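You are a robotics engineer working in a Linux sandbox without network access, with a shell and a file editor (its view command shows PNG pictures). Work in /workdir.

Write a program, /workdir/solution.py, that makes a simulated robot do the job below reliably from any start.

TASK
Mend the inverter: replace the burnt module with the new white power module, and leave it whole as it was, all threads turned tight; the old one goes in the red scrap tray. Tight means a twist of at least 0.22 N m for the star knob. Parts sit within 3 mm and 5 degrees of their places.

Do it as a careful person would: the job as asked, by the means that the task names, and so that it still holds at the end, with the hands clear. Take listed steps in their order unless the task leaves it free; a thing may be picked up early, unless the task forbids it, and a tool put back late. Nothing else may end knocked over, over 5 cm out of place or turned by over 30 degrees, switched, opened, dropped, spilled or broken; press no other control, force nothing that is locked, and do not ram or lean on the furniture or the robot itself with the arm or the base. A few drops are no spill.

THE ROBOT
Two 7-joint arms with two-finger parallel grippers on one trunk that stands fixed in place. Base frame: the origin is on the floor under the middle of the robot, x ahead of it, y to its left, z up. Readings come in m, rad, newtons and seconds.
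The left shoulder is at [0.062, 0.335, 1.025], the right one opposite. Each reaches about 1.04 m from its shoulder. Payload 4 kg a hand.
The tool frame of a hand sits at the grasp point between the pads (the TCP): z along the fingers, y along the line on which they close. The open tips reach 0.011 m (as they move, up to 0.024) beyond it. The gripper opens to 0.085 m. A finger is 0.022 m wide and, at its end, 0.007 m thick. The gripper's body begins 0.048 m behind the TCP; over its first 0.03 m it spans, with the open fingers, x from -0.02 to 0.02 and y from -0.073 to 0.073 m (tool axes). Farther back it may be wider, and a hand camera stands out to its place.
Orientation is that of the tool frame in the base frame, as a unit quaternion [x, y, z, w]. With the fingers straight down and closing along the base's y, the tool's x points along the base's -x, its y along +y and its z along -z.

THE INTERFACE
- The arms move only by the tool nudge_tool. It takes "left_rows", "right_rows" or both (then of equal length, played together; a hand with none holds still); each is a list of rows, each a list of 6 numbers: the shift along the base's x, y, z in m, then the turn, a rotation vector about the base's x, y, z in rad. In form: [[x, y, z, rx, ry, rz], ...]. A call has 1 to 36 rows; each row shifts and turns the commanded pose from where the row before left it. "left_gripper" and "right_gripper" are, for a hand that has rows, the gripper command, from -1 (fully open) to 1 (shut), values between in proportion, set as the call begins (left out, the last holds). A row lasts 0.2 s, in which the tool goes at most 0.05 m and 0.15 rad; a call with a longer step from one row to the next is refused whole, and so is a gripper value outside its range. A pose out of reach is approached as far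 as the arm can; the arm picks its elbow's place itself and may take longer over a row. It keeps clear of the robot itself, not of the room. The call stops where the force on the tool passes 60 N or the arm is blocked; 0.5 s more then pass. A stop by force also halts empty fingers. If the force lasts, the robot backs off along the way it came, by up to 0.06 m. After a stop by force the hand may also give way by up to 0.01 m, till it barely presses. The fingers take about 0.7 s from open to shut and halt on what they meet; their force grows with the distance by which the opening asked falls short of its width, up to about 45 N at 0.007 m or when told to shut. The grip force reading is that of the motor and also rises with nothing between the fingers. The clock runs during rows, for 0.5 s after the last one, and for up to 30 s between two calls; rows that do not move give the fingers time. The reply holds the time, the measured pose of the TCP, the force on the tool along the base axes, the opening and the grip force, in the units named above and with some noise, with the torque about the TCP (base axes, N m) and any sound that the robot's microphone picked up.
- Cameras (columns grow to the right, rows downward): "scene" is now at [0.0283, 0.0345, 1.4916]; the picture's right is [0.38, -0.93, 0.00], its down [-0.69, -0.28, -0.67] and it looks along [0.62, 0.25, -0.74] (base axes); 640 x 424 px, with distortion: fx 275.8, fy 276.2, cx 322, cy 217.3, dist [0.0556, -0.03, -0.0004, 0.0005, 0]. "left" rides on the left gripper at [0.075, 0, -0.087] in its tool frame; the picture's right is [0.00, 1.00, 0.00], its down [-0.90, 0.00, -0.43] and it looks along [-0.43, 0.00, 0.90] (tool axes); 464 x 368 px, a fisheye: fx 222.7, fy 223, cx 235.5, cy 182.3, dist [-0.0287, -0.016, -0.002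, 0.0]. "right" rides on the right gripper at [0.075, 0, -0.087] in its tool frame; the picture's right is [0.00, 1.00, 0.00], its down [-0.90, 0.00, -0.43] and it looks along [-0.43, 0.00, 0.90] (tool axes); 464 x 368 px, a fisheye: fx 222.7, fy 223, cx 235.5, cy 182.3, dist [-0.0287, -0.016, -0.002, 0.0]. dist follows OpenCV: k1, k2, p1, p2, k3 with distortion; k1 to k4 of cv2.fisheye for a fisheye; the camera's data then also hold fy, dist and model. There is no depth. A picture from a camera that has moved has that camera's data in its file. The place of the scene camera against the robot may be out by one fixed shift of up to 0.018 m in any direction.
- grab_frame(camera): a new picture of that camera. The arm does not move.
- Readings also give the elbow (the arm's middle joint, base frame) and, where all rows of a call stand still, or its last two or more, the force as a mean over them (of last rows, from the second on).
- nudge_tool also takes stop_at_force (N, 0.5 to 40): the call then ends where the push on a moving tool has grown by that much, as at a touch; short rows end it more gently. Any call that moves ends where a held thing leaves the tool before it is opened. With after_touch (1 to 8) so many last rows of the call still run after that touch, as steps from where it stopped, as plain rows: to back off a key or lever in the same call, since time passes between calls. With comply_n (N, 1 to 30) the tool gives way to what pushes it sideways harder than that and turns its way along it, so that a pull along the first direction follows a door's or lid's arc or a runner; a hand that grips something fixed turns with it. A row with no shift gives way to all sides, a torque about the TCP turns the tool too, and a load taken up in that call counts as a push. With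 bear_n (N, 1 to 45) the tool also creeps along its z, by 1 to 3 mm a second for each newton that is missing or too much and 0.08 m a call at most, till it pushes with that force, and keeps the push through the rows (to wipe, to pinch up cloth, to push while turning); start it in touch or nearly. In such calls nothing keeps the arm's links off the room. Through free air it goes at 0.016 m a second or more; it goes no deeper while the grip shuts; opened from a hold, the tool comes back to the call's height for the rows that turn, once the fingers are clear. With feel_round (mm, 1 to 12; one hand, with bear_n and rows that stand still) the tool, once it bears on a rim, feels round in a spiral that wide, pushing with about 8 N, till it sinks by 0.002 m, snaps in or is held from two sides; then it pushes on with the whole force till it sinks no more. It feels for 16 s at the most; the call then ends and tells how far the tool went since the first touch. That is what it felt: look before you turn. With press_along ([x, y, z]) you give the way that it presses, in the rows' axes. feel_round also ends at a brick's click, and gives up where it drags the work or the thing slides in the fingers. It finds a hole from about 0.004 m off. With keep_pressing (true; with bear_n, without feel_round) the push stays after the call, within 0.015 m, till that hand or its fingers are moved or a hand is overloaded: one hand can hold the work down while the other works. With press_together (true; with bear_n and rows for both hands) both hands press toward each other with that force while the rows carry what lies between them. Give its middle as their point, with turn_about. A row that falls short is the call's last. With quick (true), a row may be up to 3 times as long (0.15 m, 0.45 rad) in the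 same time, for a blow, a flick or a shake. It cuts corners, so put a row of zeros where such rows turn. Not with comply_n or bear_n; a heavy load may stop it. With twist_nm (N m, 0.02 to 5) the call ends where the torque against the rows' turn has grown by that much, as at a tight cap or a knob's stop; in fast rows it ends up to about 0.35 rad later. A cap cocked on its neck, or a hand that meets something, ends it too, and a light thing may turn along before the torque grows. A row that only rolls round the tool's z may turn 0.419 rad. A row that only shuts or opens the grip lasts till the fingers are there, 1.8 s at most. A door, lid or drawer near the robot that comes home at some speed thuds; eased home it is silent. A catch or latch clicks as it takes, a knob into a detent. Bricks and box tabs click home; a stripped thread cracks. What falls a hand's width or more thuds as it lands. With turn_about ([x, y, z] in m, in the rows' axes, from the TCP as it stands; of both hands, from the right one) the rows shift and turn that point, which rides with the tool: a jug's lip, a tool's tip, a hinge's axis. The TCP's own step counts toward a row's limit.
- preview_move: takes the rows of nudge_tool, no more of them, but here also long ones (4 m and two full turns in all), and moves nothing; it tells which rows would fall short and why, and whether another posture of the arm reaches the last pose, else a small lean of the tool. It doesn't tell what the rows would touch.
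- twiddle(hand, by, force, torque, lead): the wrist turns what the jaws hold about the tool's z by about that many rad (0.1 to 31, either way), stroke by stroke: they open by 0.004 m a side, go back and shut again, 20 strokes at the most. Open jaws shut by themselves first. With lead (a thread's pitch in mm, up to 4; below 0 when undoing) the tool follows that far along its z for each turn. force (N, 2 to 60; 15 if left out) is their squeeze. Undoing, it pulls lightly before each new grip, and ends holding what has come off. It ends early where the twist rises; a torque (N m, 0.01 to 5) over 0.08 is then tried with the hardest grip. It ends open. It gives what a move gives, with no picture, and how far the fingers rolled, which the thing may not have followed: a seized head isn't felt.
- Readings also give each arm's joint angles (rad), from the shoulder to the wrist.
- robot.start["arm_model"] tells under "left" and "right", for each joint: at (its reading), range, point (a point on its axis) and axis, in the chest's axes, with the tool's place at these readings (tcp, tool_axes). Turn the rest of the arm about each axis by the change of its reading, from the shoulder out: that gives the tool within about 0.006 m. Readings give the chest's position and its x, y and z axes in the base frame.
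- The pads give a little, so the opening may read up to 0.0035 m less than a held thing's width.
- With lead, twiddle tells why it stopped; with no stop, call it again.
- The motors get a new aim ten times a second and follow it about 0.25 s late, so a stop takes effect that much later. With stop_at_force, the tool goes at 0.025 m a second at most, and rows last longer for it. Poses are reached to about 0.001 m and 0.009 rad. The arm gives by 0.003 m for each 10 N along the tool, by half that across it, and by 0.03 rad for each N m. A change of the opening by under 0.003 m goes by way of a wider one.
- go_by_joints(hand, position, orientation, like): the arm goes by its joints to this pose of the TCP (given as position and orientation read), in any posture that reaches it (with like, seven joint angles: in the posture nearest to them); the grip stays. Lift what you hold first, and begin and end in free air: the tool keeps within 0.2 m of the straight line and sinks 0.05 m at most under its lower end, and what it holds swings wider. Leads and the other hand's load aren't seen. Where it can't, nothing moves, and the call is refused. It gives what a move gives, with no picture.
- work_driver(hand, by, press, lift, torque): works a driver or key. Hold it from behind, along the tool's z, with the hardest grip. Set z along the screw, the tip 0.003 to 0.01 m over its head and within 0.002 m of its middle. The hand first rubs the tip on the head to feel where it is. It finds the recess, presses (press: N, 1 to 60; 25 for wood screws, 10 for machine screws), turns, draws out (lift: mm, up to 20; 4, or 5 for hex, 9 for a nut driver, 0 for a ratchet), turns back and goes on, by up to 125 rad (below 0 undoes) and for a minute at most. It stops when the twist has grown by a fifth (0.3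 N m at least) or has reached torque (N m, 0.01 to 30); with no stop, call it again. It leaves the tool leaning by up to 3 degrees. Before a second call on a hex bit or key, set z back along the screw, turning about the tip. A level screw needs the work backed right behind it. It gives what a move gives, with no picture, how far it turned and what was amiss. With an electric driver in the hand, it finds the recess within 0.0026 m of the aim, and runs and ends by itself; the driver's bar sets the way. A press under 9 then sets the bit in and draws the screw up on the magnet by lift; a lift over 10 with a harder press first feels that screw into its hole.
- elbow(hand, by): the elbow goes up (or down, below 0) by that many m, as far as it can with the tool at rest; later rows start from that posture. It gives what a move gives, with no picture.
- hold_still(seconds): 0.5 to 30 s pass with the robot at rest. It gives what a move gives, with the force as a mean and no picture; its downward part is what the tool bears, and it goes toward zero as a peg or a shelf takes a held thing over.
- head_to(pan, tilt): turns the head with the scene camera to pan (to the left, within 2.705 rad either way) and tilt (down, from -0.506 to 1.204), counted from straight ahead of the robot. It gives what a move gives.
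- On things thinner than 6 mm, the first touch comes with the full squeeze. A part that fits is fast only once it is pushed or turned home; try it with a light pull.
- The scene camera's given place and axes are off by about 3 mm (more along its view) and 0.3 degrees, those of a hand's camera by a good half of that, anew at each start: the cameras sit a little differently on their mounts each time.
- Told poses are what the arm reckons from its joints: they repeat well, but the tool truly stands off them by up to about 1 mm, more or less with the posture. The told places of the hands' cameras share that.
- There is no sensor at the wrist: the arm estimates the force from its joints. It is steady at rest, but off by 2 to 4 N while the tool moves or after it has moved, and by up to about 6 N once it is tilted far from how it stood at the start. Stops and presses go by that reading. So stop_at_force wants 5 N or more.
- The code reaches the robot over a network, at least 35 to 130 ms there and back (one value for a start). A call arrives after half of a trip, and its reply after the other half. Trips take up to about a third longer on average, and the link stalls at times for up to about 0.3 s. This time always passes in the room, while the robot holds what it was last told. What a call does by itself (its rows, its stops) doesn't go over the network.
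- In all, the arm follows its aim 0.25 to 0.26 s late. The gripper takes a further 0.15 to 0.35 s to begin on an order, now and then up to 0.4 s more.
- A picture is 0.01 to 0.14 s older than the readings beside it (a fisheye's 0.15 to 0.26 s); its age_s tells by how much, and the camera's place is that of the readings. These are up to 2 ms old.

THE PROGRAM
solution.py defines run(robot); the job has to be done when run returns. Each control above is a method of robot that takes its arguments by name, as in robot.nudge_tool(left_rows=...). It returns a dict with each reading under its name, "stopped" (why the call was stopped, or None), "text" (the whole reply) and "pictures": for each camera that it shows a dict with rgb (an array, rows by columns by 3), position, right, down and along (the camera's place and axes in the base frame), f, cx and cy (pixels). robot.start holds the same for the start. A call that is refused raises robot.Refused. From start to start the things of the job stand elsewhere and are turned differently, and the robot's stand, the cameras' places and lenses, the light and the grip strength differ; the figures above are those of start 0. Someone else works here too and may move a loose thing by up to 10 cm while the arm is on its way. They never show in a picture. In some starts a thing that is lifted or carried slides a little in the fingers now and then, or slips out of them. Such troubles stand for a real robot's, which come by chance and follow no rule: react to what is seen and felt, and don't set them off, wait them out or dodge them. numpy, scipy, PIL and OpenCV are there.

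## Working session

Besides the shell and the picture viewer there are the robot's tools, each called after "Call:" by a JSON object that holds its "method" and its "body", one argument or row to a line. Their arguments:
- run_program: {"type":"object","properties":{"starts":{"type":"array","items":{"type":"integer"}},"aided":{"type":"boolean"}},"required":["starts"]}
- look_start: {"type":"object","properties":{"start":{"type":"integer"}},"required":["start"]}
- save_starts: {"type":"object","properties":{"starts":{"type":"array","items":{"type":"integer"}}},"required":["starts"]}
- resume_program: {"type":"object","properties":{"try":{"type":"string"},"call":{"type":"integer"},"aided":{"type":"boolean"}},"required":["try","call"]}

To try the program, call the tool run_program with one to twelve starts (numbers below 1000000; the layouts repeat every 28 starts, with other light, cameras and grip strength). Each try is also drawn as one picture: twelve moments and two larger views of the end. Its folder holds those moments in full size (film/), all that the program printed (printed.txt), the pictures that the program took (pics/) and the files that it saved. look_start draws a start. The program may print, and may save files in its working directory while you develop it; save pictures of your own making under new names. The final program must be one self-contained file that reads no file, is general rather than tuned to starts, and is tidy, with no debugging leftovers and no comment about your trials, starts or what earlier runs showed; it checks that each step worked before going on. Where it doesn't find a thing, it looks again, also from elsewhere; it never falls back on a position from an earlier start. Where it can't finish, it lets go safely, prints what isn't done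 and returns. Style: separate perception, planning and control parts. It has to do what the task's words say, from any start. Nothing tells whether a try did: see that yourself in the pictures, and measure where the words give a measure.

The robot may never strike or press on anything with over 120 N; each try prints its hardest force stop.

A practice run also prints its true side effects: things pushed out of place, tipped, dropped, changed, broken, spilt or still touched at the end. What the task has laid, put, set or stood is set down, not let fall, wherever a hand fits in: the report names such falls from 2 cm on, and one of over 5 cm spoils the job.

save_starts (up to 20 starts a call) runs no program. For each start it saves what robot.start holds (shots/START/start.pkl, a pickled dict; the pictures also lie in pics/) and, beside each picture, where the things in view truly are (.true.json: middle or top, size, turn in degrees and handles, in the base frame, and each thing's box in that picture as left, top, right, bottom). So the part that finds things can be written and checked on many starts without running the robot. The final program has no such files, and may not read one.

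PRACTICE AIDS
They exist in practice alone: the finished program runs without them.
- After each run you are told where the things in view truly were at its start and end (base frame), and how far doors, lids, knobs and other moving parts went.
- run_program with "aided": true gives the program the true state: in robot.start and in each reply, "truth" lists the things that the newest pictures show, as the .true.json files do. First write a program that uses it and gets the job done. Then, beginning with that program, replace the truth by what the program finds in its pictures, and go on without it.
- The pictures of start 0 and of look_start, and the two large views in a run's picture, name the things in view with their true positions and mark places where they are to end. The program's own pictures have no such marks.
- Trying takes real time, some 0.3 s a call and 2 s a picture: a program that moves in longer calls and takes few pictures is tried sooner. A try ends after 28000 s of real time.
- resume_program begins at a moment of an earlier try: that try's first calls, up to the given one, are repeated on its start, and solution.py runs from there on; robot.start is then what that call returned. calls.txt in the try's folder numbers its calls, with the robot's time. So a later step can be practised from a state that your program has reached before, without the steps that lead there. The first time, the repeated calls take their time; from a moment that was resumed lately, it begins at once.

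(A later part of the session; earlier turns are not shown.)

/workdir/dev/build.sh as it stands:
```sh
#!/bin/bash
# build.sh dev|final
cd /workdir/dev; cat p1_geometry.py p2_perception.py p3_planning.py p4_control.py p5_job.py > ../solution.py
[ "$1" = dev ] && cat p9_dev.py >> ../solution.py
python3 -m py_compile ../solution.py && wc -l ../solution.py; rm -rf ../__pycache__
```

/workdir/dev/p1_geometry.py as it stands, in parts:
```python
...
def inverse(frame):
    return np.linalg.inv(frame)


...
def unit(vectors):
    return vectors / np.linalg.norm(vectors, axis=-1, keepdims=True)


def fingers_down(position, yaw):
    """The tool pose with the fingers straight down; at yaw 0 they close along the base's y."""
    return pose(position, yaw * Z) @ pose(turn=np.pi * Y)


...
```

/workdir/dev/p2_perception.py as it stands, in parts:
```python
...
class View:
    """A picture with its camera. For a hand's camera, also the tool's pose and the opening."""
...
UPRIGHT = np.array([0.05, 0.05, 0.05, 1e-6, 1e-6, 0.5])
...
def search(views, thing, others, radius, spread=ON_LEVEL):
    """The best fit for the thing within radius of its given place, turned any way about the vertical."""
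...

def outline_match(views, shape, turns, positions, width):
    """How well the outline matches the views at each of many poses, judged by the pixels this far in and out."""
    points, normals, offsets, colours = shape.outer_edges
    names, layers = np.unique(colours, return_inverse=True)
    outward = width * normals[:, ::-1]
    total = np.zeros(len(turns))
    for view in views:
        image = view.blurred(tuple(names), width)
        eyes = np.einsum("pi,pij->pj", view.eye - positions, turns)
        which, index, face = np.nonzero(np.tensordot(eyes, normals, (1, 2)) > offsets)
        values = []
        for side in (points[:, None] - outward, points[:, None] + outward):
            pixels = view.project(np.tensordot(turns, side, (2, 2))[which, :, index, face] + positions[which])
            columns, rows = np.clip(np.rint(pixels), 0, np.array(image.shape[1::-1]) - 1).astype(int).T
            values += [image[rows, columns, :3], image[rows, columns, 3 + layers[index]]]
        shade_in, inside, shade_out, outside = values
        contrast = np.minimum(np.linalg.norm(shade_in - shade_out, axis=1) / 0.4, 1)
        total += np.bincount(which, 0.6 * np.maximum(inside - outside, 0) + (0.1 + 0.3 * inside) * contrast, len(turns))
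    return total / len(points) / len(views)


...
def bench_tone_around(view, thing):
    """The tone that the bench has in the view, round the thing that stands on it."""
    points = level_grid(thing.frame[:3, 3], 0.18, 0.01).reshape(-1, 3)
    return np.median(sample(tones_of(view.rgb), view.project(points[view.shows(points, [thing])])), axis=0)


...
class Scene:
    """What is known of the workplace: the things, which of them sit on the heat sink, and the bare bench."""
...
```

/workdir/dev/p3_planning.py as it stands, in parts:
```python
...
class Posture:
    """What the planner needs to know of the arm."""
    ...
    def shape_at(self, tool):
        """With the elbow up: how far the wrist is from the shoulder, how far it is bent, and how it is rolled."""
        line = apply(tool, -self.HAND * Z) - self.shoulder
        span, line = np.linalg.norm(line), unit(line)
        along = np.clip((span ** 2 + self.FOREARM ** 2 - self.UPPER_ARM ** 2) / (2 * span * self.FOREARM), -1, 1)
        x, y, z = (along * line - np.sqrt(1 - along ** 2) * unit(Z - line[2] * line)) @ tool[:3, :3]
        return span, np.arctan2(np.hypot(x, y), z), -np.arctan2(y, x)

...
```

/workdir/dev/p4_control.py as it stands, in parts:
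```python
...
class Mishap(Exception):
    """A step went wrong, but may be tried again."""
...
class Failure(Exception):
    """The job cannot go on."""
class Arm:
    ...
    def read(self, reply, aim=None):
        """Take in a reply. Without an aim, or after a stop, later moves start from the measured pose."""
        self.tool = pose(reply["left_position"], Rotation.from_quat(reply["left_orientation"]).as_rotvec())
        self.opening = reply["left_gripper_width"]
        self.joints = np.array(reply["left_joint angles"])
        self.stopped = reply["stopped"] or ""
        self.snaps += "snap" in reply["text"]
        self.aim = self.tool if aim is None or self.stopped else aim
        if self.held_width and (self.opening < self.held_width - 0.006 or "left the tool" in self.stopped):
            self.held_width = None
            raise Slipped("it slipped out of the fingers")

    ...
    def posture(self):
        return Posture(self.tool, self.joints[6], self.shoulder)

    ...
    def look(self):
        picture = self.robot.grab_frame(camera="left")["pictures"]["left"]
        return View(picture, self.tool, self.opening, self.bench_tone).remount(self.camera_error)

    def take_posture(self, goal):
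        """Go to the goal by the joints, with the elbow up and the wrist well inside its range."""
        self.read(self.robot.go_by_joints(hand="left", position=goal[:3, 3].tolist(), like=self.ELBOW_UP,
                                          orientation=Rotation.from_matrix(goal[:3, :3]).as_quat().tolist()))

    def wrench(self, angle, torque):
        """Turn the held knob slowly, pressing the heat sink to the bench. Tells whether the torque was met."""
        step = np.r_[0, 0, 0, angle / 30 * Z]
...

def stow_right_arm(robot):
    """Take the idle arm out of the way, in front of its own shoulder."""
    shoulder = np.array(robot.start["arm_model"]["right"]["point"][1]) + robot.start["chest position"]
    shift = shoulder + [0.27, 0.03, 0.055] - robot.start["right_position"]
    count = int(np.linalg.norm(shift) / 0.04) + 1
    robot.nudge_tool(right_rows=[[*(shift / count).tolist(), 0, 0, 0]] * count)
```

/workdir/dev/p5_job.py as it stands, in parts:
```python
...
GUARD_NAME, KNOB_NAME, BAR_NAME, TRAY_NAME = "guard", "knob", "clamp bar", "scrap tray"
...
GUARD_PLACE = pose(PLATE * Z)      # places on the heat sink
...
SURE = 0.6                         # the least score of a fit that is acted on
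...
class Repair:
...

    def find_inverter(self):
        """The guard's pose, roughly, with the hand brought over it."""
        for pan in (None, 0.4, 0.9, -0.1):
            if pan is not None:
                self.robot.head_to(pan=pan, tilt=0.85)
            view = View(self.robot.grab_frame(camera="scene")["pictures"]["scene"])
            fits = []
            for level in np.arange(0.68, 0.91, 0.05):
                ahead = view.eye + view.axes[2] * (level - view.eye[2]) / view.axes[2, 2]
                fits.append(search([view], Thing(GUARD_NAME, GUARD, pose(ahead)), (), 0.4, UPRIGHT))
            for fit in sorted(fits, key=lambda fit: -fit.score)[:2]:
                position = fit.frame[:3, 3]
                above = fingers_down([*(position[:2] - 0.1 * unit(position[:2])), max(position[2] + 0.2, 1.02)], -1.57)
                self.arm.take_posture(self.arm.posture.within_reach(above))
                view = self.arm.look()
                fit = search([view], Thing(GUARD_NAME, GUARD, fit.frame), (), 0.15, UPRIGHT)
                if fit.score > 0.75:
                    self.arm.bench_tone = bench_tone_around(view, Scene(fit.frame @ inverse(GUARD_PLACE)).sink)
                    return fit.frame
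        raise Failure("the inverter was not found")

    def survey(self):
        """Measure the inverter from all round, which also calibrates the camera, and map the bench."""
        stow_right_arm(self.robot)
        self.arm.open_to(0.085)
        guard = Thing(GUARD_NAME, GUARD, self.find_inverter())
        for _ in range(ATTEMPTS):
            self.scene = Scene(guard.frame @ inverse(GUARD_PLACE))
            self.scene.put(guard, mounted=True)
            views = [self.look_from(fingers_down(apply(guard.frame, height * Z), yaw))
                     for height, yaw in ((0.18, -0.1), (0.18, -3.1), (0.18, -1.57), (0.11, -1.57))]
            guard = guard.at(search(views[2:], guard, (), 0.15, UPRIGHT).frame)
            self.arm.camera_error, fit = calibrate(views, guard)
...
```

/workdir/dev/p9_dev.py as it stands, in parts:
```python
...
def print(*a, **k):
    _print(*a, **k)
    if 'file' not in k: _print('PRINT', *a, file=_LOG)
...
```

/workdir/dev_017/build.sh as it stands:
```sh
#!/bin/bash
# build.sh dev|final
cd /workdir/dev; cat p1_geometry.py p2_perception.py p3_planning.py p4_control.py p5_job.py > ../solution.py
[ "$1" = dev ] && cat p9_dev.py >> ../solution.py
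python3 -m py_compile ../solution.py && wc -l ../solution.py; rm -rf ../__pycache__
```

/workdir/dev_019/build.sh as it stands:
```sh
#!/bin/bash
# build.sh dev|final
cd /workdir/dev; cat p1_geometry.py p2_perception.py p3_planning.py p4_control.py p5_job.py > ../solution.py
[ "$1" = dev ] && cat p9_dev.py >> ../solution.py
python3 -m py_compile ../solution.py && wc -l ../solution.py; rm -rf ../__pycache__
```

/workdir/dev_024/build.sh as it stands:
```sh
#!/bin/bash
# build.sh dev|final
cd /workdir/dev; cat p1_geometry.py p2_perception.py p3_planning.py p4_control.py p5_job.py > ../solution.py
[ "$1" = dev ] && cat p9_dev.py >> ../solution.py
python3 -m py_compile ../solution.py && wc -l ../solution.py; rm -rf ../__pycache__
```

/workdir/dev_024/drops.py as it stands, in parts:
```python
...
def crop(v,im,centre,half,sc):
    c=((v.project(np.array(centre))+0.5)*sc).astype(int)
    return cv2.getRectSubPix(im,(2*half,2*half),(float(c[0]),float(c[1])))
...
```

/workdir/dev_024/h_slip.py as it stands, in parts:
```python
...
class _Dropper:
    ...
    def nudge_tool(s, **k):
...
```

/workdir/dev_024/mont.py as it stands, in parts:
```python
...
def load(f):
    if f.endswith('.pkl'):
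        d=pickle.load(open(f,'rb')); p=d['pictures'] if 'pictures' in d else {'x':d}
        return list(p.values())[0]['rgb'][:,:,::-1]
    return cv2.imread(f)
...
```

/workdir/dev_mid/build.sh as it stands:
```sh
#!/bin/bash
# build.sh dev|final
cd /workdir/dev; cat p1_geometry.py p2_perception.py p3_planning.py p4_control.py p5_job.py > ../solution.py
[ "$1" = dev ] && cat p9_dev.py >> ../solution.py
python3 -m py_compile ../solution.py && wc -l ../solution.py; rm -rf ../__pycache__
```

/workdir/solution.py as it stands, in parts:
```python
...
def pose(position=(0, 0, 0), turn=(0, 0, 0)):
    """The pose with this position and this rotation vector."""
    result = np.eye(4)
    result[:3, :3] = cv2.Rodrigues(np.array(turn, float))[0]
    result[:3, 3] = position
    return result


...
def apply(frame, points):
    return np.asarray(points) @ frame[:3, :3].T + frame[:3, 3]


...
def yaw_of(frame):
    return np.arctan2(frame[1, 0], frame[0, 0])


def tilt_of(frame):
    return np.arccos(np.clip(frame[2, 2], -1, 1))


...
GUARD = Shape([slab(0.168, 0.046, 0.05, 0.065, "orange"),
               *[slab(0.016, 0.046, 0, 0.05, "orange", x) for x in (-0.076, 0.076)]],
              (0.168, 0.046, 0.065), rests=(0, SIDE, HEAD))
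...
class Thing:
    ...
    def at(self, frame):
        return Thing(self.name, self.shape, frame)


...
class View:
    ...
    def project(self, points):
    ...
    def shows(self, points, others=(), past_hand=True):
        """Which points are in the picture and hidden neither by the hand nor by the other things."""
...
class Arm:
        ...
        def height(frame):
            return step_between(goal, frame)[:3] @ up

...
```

```bash
cd /workdir; python3 - <<'E'
p='dev/p4_control.py'; s=open(p).read()
old=s[s.index("\n\ndef stow_right_arm"):]
s=s.replace(old,"")
s=s.replace('''        self.joints = np.array(reply["left_joint angles"])
''','''        self.joints = np.array(reply["left_joint angles"])
        self.right_hand = np.array(reply["right_position"])
''')
s=s.replace('''    def take_posture(self, goal):''','''    def stow_right_arm(self):
        """Take the idle arm out of the way, in front of its own shoulder."""
        shift = self.shoulder * [1, -1, 1] + [0.27, 0.03, 0.055] - self.right_hand
        count = int(np.linalg.norm(shift) / 0.04) + 1
        self.read(self.robot.nudge_tool(right_rows=[[*(shift / count).tolist(), 0, 0, 0]] * count))
        if self.stopped:
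            raise Failure("the right arm met something on its way")

    def take_posture(self, goal):''')
s=s.replace('''                                          orientation=Rotation.from_matrix(goal[:3, :3]).as_quat().tolist()))
''','''                                          orientation=Rotation.from_matrix(goal[:3, :3]).as_quat().tolist()))
        if self.stopped:
            raise Mishap("the arm met something on its way")
''')
open(p,'w').write(s)

p='dev/p5_job.py'; s=open(p).read()
old=s[s.index("    def find_inverter(self):"):s.index("    def survey(self):")]
new='''    def find_inverter(self):
        """The guard's pose, roughly, with the hand brought over it."""
        arm = self.arm
        for pan in (None, 0.4, 0.9, -0.1):
            if pan is not None:                # the arm may have hidden it from the head
                arm.take_posture(fingers_down(arm.shoulder + [0.4, 0.15, 0.08], -np.pi / 2))
                self.robot.head_to(pan=pan, tilt=0.85)
            view = View(self.robot.grab_frame(camera="scene")["pictures"]["scene"])
            for guard in guards_in(view):
                position = guard.frame[:3, 3]
                above = fingers_down([*(position[:2] - 0.1 * unit(position[:2])), max(position[2] + 0.2, 1.02)], -1.57)
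                if arm.posture.shape_at(above)[0] > Posture.SPAN:
                    continue                   # out of reach: something else, or a picture of it
                arm.take_posture(above)
                view = arm.look()
                fit = search([view], guard, (), 0.15, UPRIGHT)
                if fit.score > 0.75:
                    arm.bench_tone = bench_tone_around(view, Scene(fit.frame @ inverse(GUARD_PLACE)).sink)
                    return fit.frame
        raise Failure("the inverter was not found")

'''
s=s.replace(old,new).replace("        stow_right_arm(self.robot)\n","        self.arm.stow_right_arm()\n")
open(p,'w').write(s)
E
grep -n "_NAME =\|_NAME, .* = " dev/p[1-5]*.py; grep -n "def fingers_down" -A5 dev/p1_geometry.py; grep -n "'right_position\|right_position" dev/*.py | head; python3 - <<'E'
import pickle,glob,numpy as np
s=pickle.load(open('/workdir/shots/0/start.pkl','rb')); print(list(s)); print(s['arm_model']['left']['point'][1], s['arm_model']['right']['point'][1], s['chest position'])
E
```

```text
dev/p1_geometry.py:224:SINK_NAME = "heat sink"
dev/p5_job.py:7:GUARD_NAME, KNOB_NAME, BAR_NAME, TRAY_NAME = "guard", "knob", "clamp bar", "scrap tray"
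dev/p5_job.py:8:NEW_NAME, BURNT_NAME, SOUND_NAME = "new module", "burnt module", "sound module"
89:def fingers_down(position, yaw):
90-    """The tool pose with the fingers straight down; at yaw 0 they close along the base's y."""
91-    return pose(position, yaw * Z) @ pose(turn=np.pi * Y)
92-
93-
94-class Prism:
dev/h_drop.py:49:    job = Repair(robot); rng = np.random.default_rng(int(abs(robot.start['left_position'][0] * 1e4 + robot.start['right_position'][1] * 1e7))); out = []
dev/h_slip.py:7:        s.rng = np.random.default_rng(int(abs(r.start['left_position'][0] * 1e4 + r.start['right_position'][1] * 1e7)))
dev/p4_control.py:41:        self.right_hand = np.array(reply["right_position"])
['stopped', 'text', 't', 'left_position', 'left_orientation', 'left_wrist_force', 'left_ft_torque', 'left_gripper_width', 'left_gripper_force', 'left_joint angles', 'left_elbow', 'right_position', 'right_orientation', 'right_wrist_force', 'right_ft_torque', 'right_gripper_width', 'right_gripper_force', 'right_joint angles', 'right_elbow', 'chest position', 'chest axes', 'head pan, tilt', 'pictures', 'arm_model']
[0.0623, 0.3349, 0.0] [0.0641, -0.3334, 0.0] [-0.0, 0.0001, 1.0249]
```

Call:
{"method": "save_starts", "body": {
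  "starts": [500,501,502,503,504,505,506,507,508,509,510,511,512,513,514,515,516,517,518,519]
}}

```text
shots/500: start.pkl, pics/000_scene.true.json, pics/000_right.true.json, pics/000_left.true.json
shots/501: start.pkl, pics/000_scene.true.json, pics/000_right.true.json, pics/000_left.true.json
shots/502: start.pkl, pics/000_scene.true.json, pics/000_right.true.json, pics/000_left.true.json
shots/503: start.pkl, pics/000_scene.true.json, pics/000_right.true.json, pics/000_left.true.json
shots/504: start.pkl, pics/000_scene.true.json, pics/000_right.true.json, pics/000_left.true.json
shots/505: start.pkl, pics/000_scene.true.json, pics/000_right.true.json, pics/000_left.true.json
shots/506: start.pkl, pics/000_scene.true.json, pics/000_right.true.json, pics/000_left.true.json
shots/507: start.pkl, pics/000_scene.true.json, pics/000_right.true.json, pics/000_left.true.json
shots/508: start.pkl, pics/000_scene.true.json, pics/000_right.true.json, pics/000_left.true.json
shots/509: start.pkl, pics/000_scene.true.json, pics/000_right.true.json, pics/000_left.true.json
shots/510: start.pkl, pics/000_scene.true.json, pics/000_right.true.json, pics/000_left.true.json
shots/511: start.pkl, pics/000_scene.true.json, pics/000_right.true.json, pics/000_left.true.json
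shots/512: start.pkl, pics/000_scene.true.json, pics/000_right.true.json, pics/000_left.true.json
shots/513: start.pkl, pics/000_scene.true.json, pics/000_right.true.json, pics/000_left.true.json
shots/514: start.pkl, pics/000_scene.true.json, pics/000_right.true.json, pics/000_left.true.json
shots/515: start.pkl, pics/000_scene.true.json, pics/000_right.true.json, pics/000_left.true.json
shots/516: start.pkl, pics/000_scene.true.json, pics/000_right.true.json, pics/000_left.true.json
shots/517: start.pkl, pics/000_scene.true.json, pics/000_right.true.json, pics/000_left.true.json
shots/518: start.pkl, pics/000_scene.true.json, pics/000_right.true.json, pics/000_left.true.json
shots/519: start.pkl, pics/000_scene.true.json, pics/000_right.true.json, pics/000_left.true.json
```

Call:
{"method": "save_starts", "body": {
  "starts": [520,521,522,523,524,525,526,527,528,529,530,531,532,533,534,535,536,537,538,539]
}}

```text
shots/520: start.pkl, pics/000_scene.true.json, pics/000_right.true.json, pics/000_left.true.json
shots/521: start.pkl, pics/000_scene.true.json, pics/000_right.true.json, pics/000_left.true.json
shots/522: start.pkl, pics/000_scene.true.json, pics/000_right.true.json, pics/000_left.true.json
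shots/523: start.pkl, pics/000_scene.true.json, pics/000_right.true.json, pics/000_left.true.json
shots/524: start.pkl, pics/000_scene.true.json, pics/000_right.true.json, pics/000_left.true.json
shots/525: start.pkl, pics/000_scene.true.json, pics/000_right.true.json, pics/000_left.true.json
shots/526: start.pkl, pics/000_scene.true.json, pics/000_right.true.json, pics/000_left.true.json
shots/527: start.pkl, pics/000_scene.true.json, pics/000_right.true.json, pics/000_left.true.json
shots/528: start.pkl, pics/000_scene.true.json, pics/000_right.true.json, pics/000_left.true.json
shots/529: start.pkl, pics/000_scene.true.json, pics/000_right.true.json, pics/000_left.true.json
shots/530: start.pkl, pics/000_scene.true.json, pics/000_right.true.json, pics/000_left.true.json
shots/531: start.pkl, pics/000_scene.true.json, pics/000_right.true.json, pics/000_left.true.json
shots/532: start.pkl, pics/000_scene.true.json, pics/000_right.true.json, pics/000_left.true.json
shots/533: start.pkl, pics/000_scene.true.json, pics/000_right.true.json, pics/000_left.true.json
shots/534: start.pkl, pics/000_scene.true.json, pics/000_right.true.json, pics/000_left.true.json
shots/535: start.pkl, pics/000_scene.true.json, pics/000_right.true.json, pics/000_left.true.json
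shots/536: start.pkl, pics/000_scene.true.json, pics/000_right.true.json, pics/000_left.true.json
shots/537: start.pkl, pics/000_scene.true.json, pics/000_right.true.json, pics/000_left.true.json
shots/538: start.pkl, pics/000_scene.true.json, pics/000_right.true.json, pics/000_left.true.json
shots/539: start.pkl, pics/000_scene.true.json, pics/000_right.true.json, pics/000_left.true.json
```

```bash
cd /workdir; python3 - <<'E'
p='dev/p2_perception.py'; s=open(p).read()
s=s.replace('''def outline_match(views,''','''def search_levels(view, thing):
    """Fits, best first, for a thing that stands upright on a bench of unknown height."""
    spots = [view.eye + view.axes[2] * (level - view.eye[2]) / view.axes[2, 2] for level in np.arange(0.68, 0.91, 0.05)]
    return sorted((search([view], thing.at(pose(spot)), (), 0.4, UPRIGHT) for spot in spots), key=lambda f: -f.score)


def outline_match(views,''',1).replace('''    return sorted((search([view], thing.at(pose(spot)), (), 0.4, UPRIGHT) for spot in spots), key=lambda f: -f.score)
''','''    fits = [search([view], thing.at(pose(spot)), (), 0.4, UPRIGHT) for spot in spots]
    return sorted(fits, key=lambda fit: -fit.score)
''')
open(p,'w').write(s)
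p='dev/p5_job.py'; s=open(p).read()
old=s[s.index("    def find_inverter(self):"):s.index("    def survey(self):")]
new='''    def find_inverter(self):
        """The guard's pose, roughly, with the hand brought over it."""
        arm, guard = self.arm, Thing(GUARD_NAME, GUARD, pose())
        for pan in (None, 0.4, 0.9, -0.1):
            if pan is not None:                # the arm may have hidden it from the head
                arm.take_posture(fingers_down(arm.shoulder + [0.4, 0.15, 0.08], -np.pi / 2))
                self.robot.head_to(pan=pan, tilt=0.85)
            for fit in search_levels(View(self.robot.grab_frame(camera="scene")["pictures"]["scene"]), guard)[:2]:
                position = fit.frame[:3, 3]
                above = fingers_down([*(position[:2] - 0.1 * unit(position[:2])), max(position[2] + 0.2, 1.02)], -1.57)
                if fit.score < SURE or arm.posture.shape_at(above)[0] > Posture.SPAN:
                    continue                   # a small drawing of the guard fits too, but seems to be far away
                arm.take_posture(above)
                view = arm.look()
                fit = search([view], guard.at(fit.frame), (), 0.15, UPRIGHT)
                if fit.score > 0.75:
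                    arm.bench_tone = bench_tone_around(view, Scene(fit.frame @ inverse(GUARD_PLACE)).sink)
                    return fit.frame
        raise Failure("the inverter was not found")

'''
s=s.replace(old,new)
open(p,'w').write(s)
E
dev/build.sh final; grep -n "^def pose" -A3 solution.py; cat > /tmp/s.py <<'E'
import os; os.environ['OMP_NUM_THREADS']='1'
import sys,pickle,glob; sys.dont_write_bytecode=True; sys.path.insert(0,'/workdir')
from solution import *
from multiprocessing import Pool
def one(n):
    s=pickle.load(open(f'/workdir/shots/{n}/start.pkl','rb'))
    class R: start=s
    arm=Arm(R)
    f=search_levels(View(s['pictures']['scene']),Thing('guard',GUARD,pose()))[0]
    p=f.frame[:3,3]; above=fingers_down([*(p[:2]-0.1*unit(p[:2])),max(p[2]+.2,1.02)],-1.57)
    ok=f.score>=SURE and arm.posture.shape_at(above)[0]<=Posture.SPAN
    true=abs(p[0]-.665)<.03 and abs(p[2]-.79)<.03
    return n,ok,true,round(f.score,2),np.round(p,2),np.round(s['left_position'],2),np.round(s['left_elbow'],2),np.round(s['right_position'],2),np.round(s['right_elbow'],2),np.round(s['left_joint angles'],1),np.round(s['right_joint angles'],1)
ns=sorted(int(os.path.basename(d)) for d in glob.glob('/workdir/shots/*'))
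with Pool() as P: R=P.map(one,ns)
for r in R:
    if not(r[1] and r[2]): print(*r[:9])
for k,name in zip(range(5,11),('lpos','lelb','rpos','relb','lj','rj')): A=np.array([r[k] for r in R]); print(name,A.min(0),A.max(0))
print(len(R)); print('odd left',[(r[0],r[6].tolist()) for r in R if r[6][1]<0.17 or r[6][1]>0.55]); print('odd right',[(r[0],r[8].tolist()) for r in R if r[8][1]<-0.45 or r[8][1]>-0.1])
E
nproc; python3 /tmp/s.py
```

```text
1784 ../solution.py
24:def pose(position=(0, 0, 0), turn=(0, 0, 0)):
25-    """The pose with this position and this rotation vector."""
26-    result = np.eye(4)
27-    result[:3, :3] = cv2.Rodrigues(np.array(turn, float))[0]
2
lpos [0.34 0.35 0.99] [0.56 0.63 1.1 ]
lelb [0.07 0.23 1.32] [0.32 0.58 1.45]
rpos [ 0.37 -0.04  0.97] [0.38 0.07 1.1 ]
relb [ 0.15 -0.27  1.39] [ 0.19 -0.17  1.43]
lj [-1.1 -0.8 -1.8  1.3 -0.5  1.2 -2.8] [2.1 0.6 1.3 1.9 0.7 1.8 2.5]
rj [ 0.6  0.3 -0.2  1.2  0.   1.2  2.2] [0.9 0.5 0.1 1.6 0.1 1.6 2.4]
80
odd left [(3, [0.22, 0.58, 1.32])]
odd right []
```

```bash
cd /workdir; grep -n "PIC\|^== do\|== close_on\|== fit_in" runs/033_start68/log.txt | cut -c1-50 | sed -n 28,62p | tr '\n' '|'; echo; ls runs/033_start68/pics | grep png | tr '\n' ' '; cat shots/0/pics/000_scene.true.json | head -c 2500
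```

```text
139:== close_on new module|143:97 PIC |150:103 PIC |153:== fit_in|155:106 PIC |180:== do fit_bar|181:== close_on clamp bar|185:128 PIC |192:134 PIC |195:== fit_in|197:137 PIC |211:148 PIC |214:== do fit_knob|215:== close_on knob|219:152 PIC |226:158 PIC |229:== fit_in|231:161 PIC |250:== do tighten_knob|251:== close_on knob|254:180 PIC |272:192 PIC |275:== do fit_guard|276:== close_on guard|280:196 PIC |287:202 PIC |290:== fit_in|292:205 PIC |306:216 PIC |
000_left.png 000_right.png 000_scene.png 003_scene.png 006_left.png 010_left.png 013_left.png 015_left.png 019_left.png 023_left.png 030_left.png 044_left.png 072_left.png 078_left.png 089_left.png 093_left.png 099_left.png 102_left.png 112_left.png 116_left.png 123_left.png 126_left.png 150_left.png 156_left.png 159_left.png 171_left.png 175_left.png 182_left.png 185_left.png 207_left.png 220_left.png 224_left.png 230_left.png 233_left.png 245_left.png {"time_s": 0.0, "things": [{"name": "white power module", "centre": [0.665, 0.371, 0.795], "size": [0.028, 0.05, 0.025], "yaw": -90.0, "tilt": 0, "foot_top_z": [0.783, 0.808], "box": [294, 198, 305, 206]}, {"name": "white power module", "centre": [0.522, 0.328, 0.752], "size": [0.028, 0.05, 0.025], "yaw": -31.0, "tilt": 0, "foot_top_z": [0.74, 0.765], "box": [288, 231, 304, 248]}, {"name": "blue clamp bar", "centre": [0.665, 0.335, 0.81], "size": [0.104, 0.02, 0.01], "yaw": -90.0, "tilt": 0, "foot_top_z": [0.805, 0.815], "box": [296, 195, 325, 206]}, {"name": "orange finger guard", "centre": [0.665, 0.335, 0.816], "size": [0.168, 0.046, 0.065], "yaw": -90.0, "tilt": 0, "foot_top_z": [0.783, 0.848], "box": [285, 180, 335, 215]}, {"name": "burnt module", "centre": [0.665, 0.299, 0.795], "size": [0.028, 0.05, 0.025], "yaw": -90.0, "tilt": 0, "foot_top_z": [0.783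, 0.808], "box": [314, 203, 325, 211]}, {"name": "red scrap tray", "top": [0.681, 0.162, 0.744], "size": [0.092, 0.082], "yaw": -147.0}, {"name": "finned heat sink", "centre": [0.665, 0.335, 0.783], "size": [0.17, 0.1, 0.087], "yaw": -90.0, "tilt": 0, "foot_top_z": [0.74, 0.827], "box": [284, 196, 338, 228]}, {"name": "grey caddy", "centre": [0.651, -0.025, 0.753], "size": [0.196, 0.264, 0.026], "yaw": -90.0, "tilt": 0, "foot_top_z": [0.74, 0.766], "box": [369, 217, 445, 289]}]}
```

```bash
cd /workdir; python3 - <<'E'
from PIL import Image
W=Image.new('RGB',(1392,1104))
for i,n in enumerate(('078','112','171','245')):
    m=Image.open(f'runs/033_start68/pics/{n}_left.png').convert('RGB').crop((116,60,348,244)).resize((696,552),Image.LANCZOS)
    W.paste(m,(696*(i%2),552*(i//2)))
W.save('/tmp/m.png')
E
```

```text
(no output)
```

View /tmp/m.png

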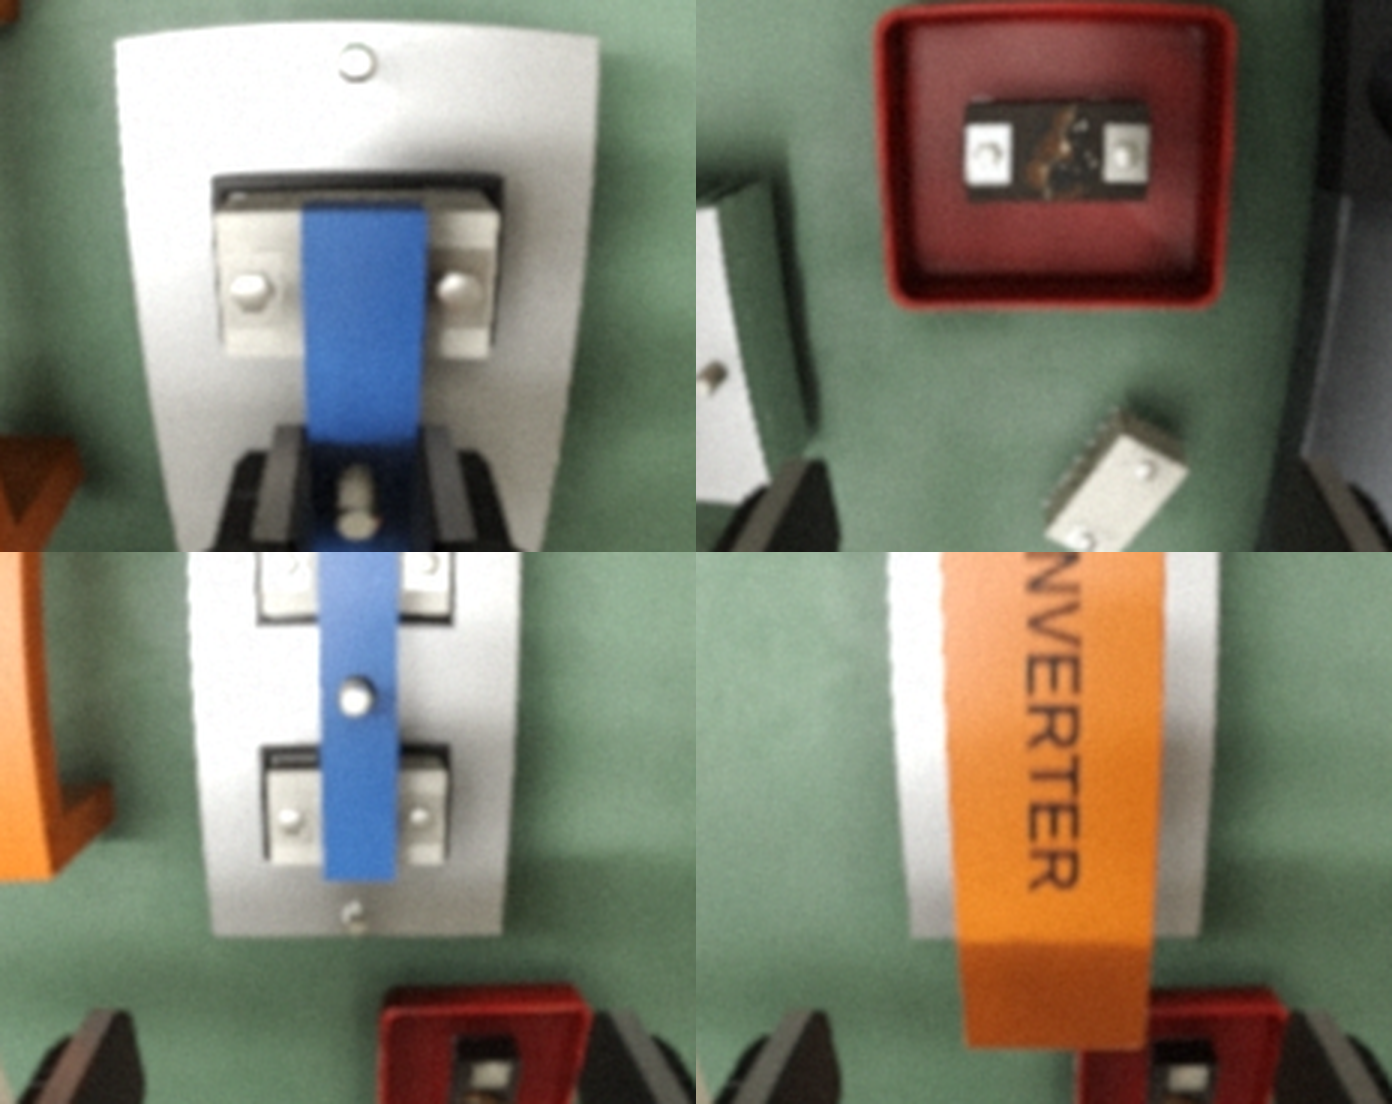

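```bash
cd /workdir; cat > /tmp/v.py <<'E'
import sys,pickle,glob; sys.dont_write_bytecode=True; sys.path.insert(0,'/workdir')
from solution import *
from PIL import Image, ImageDraw
tiles=[]
for run in ('033_start75','033_start72','028_start61'):
    for f in sorted(glob.glob(f'/workdir/runs/{run}/p*.pkl')):
        d=pickle.load(open(f,'rb'))
        if 'left' not in d['pictures'] or 'new module' not in d['things']: continue
        F=d['things']['new module']
        if F[2,3]>0.76 or tilt_of(F)>.1: continue
        v=View(d['pictures']['left']); mid=apply(F,0.011*Z)
        e=apply(inverse(F),v.eye); dist=np.linalg.norm(v.eye-mid)
        if abs(e[1])/dist>0.3 and dist<0.27 and v.shows(mid[None])[0]:
            u,w=v.project(mid[None])[0]; r=0.04/dist*223
            im=Image.fromarray(v.rgb.astype('uint8')).crop((int(u-r),int(w-r),int(u+r),int(w+r))).resize((280,280),Image.LANCZOS)
            ImageDraw.Draw(im).text((2,2),f'{run[-2:]} {f[-7:-4]} side {np.sign(e[1]):+.0f} yaw {np.degrees(yaw_of(F)):.0f}',fill='yellow'); tiles.append(im)
tiles=tiles[:15]; W=Image.new('RGB',(1400,280*((len(tiles)+4)//5)))
for i,t in enumerate(tiles): W.paste(t,(280*(i%5),280*(i//5)))
W.save('/tmp/m.png'); print(len(tiles))
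E
python3 /tmp/v.py
```

```text
15
```

View /tmp/m.png

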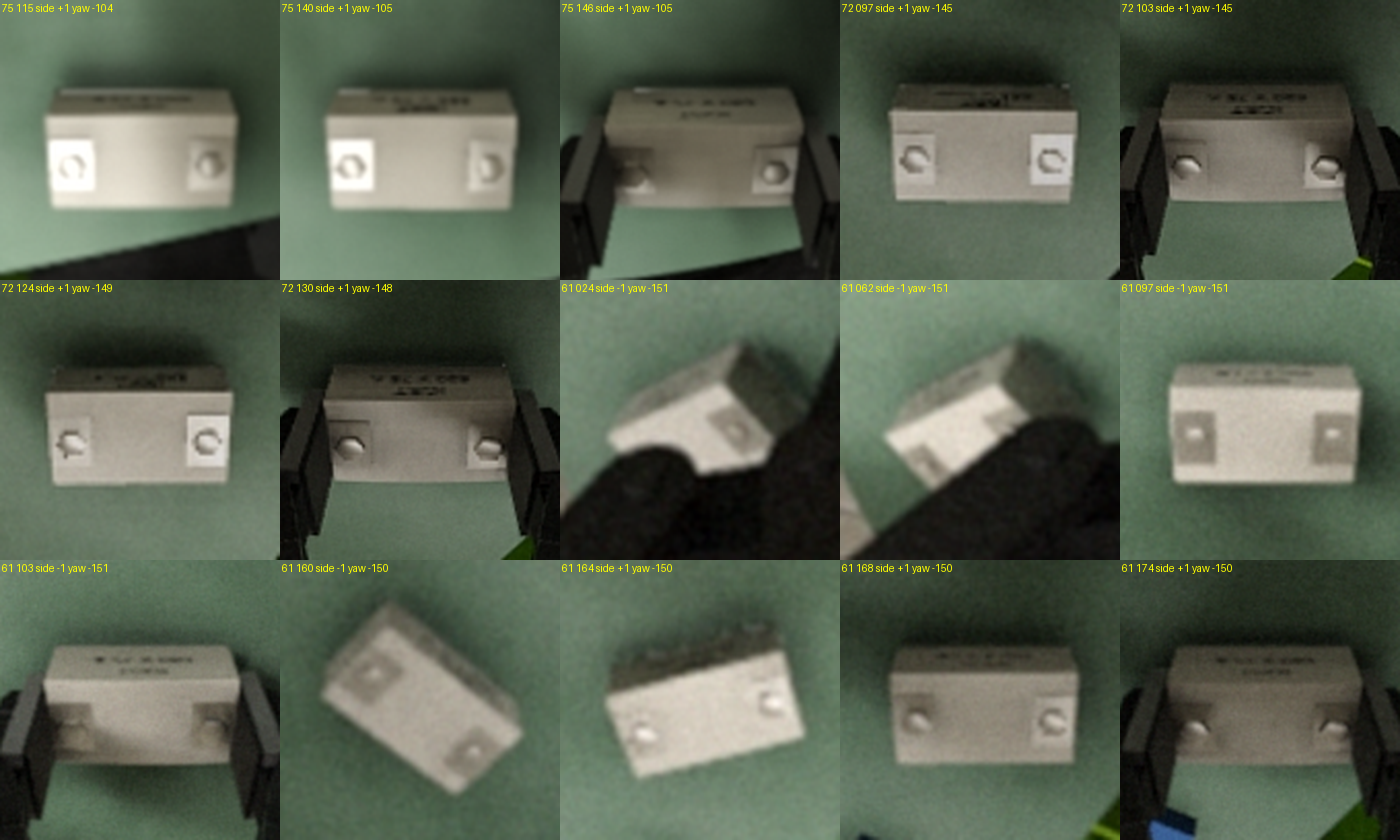

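```bash
cd /workdir; dev/build.sh dev
```

```text
1863 ../solution.py
```

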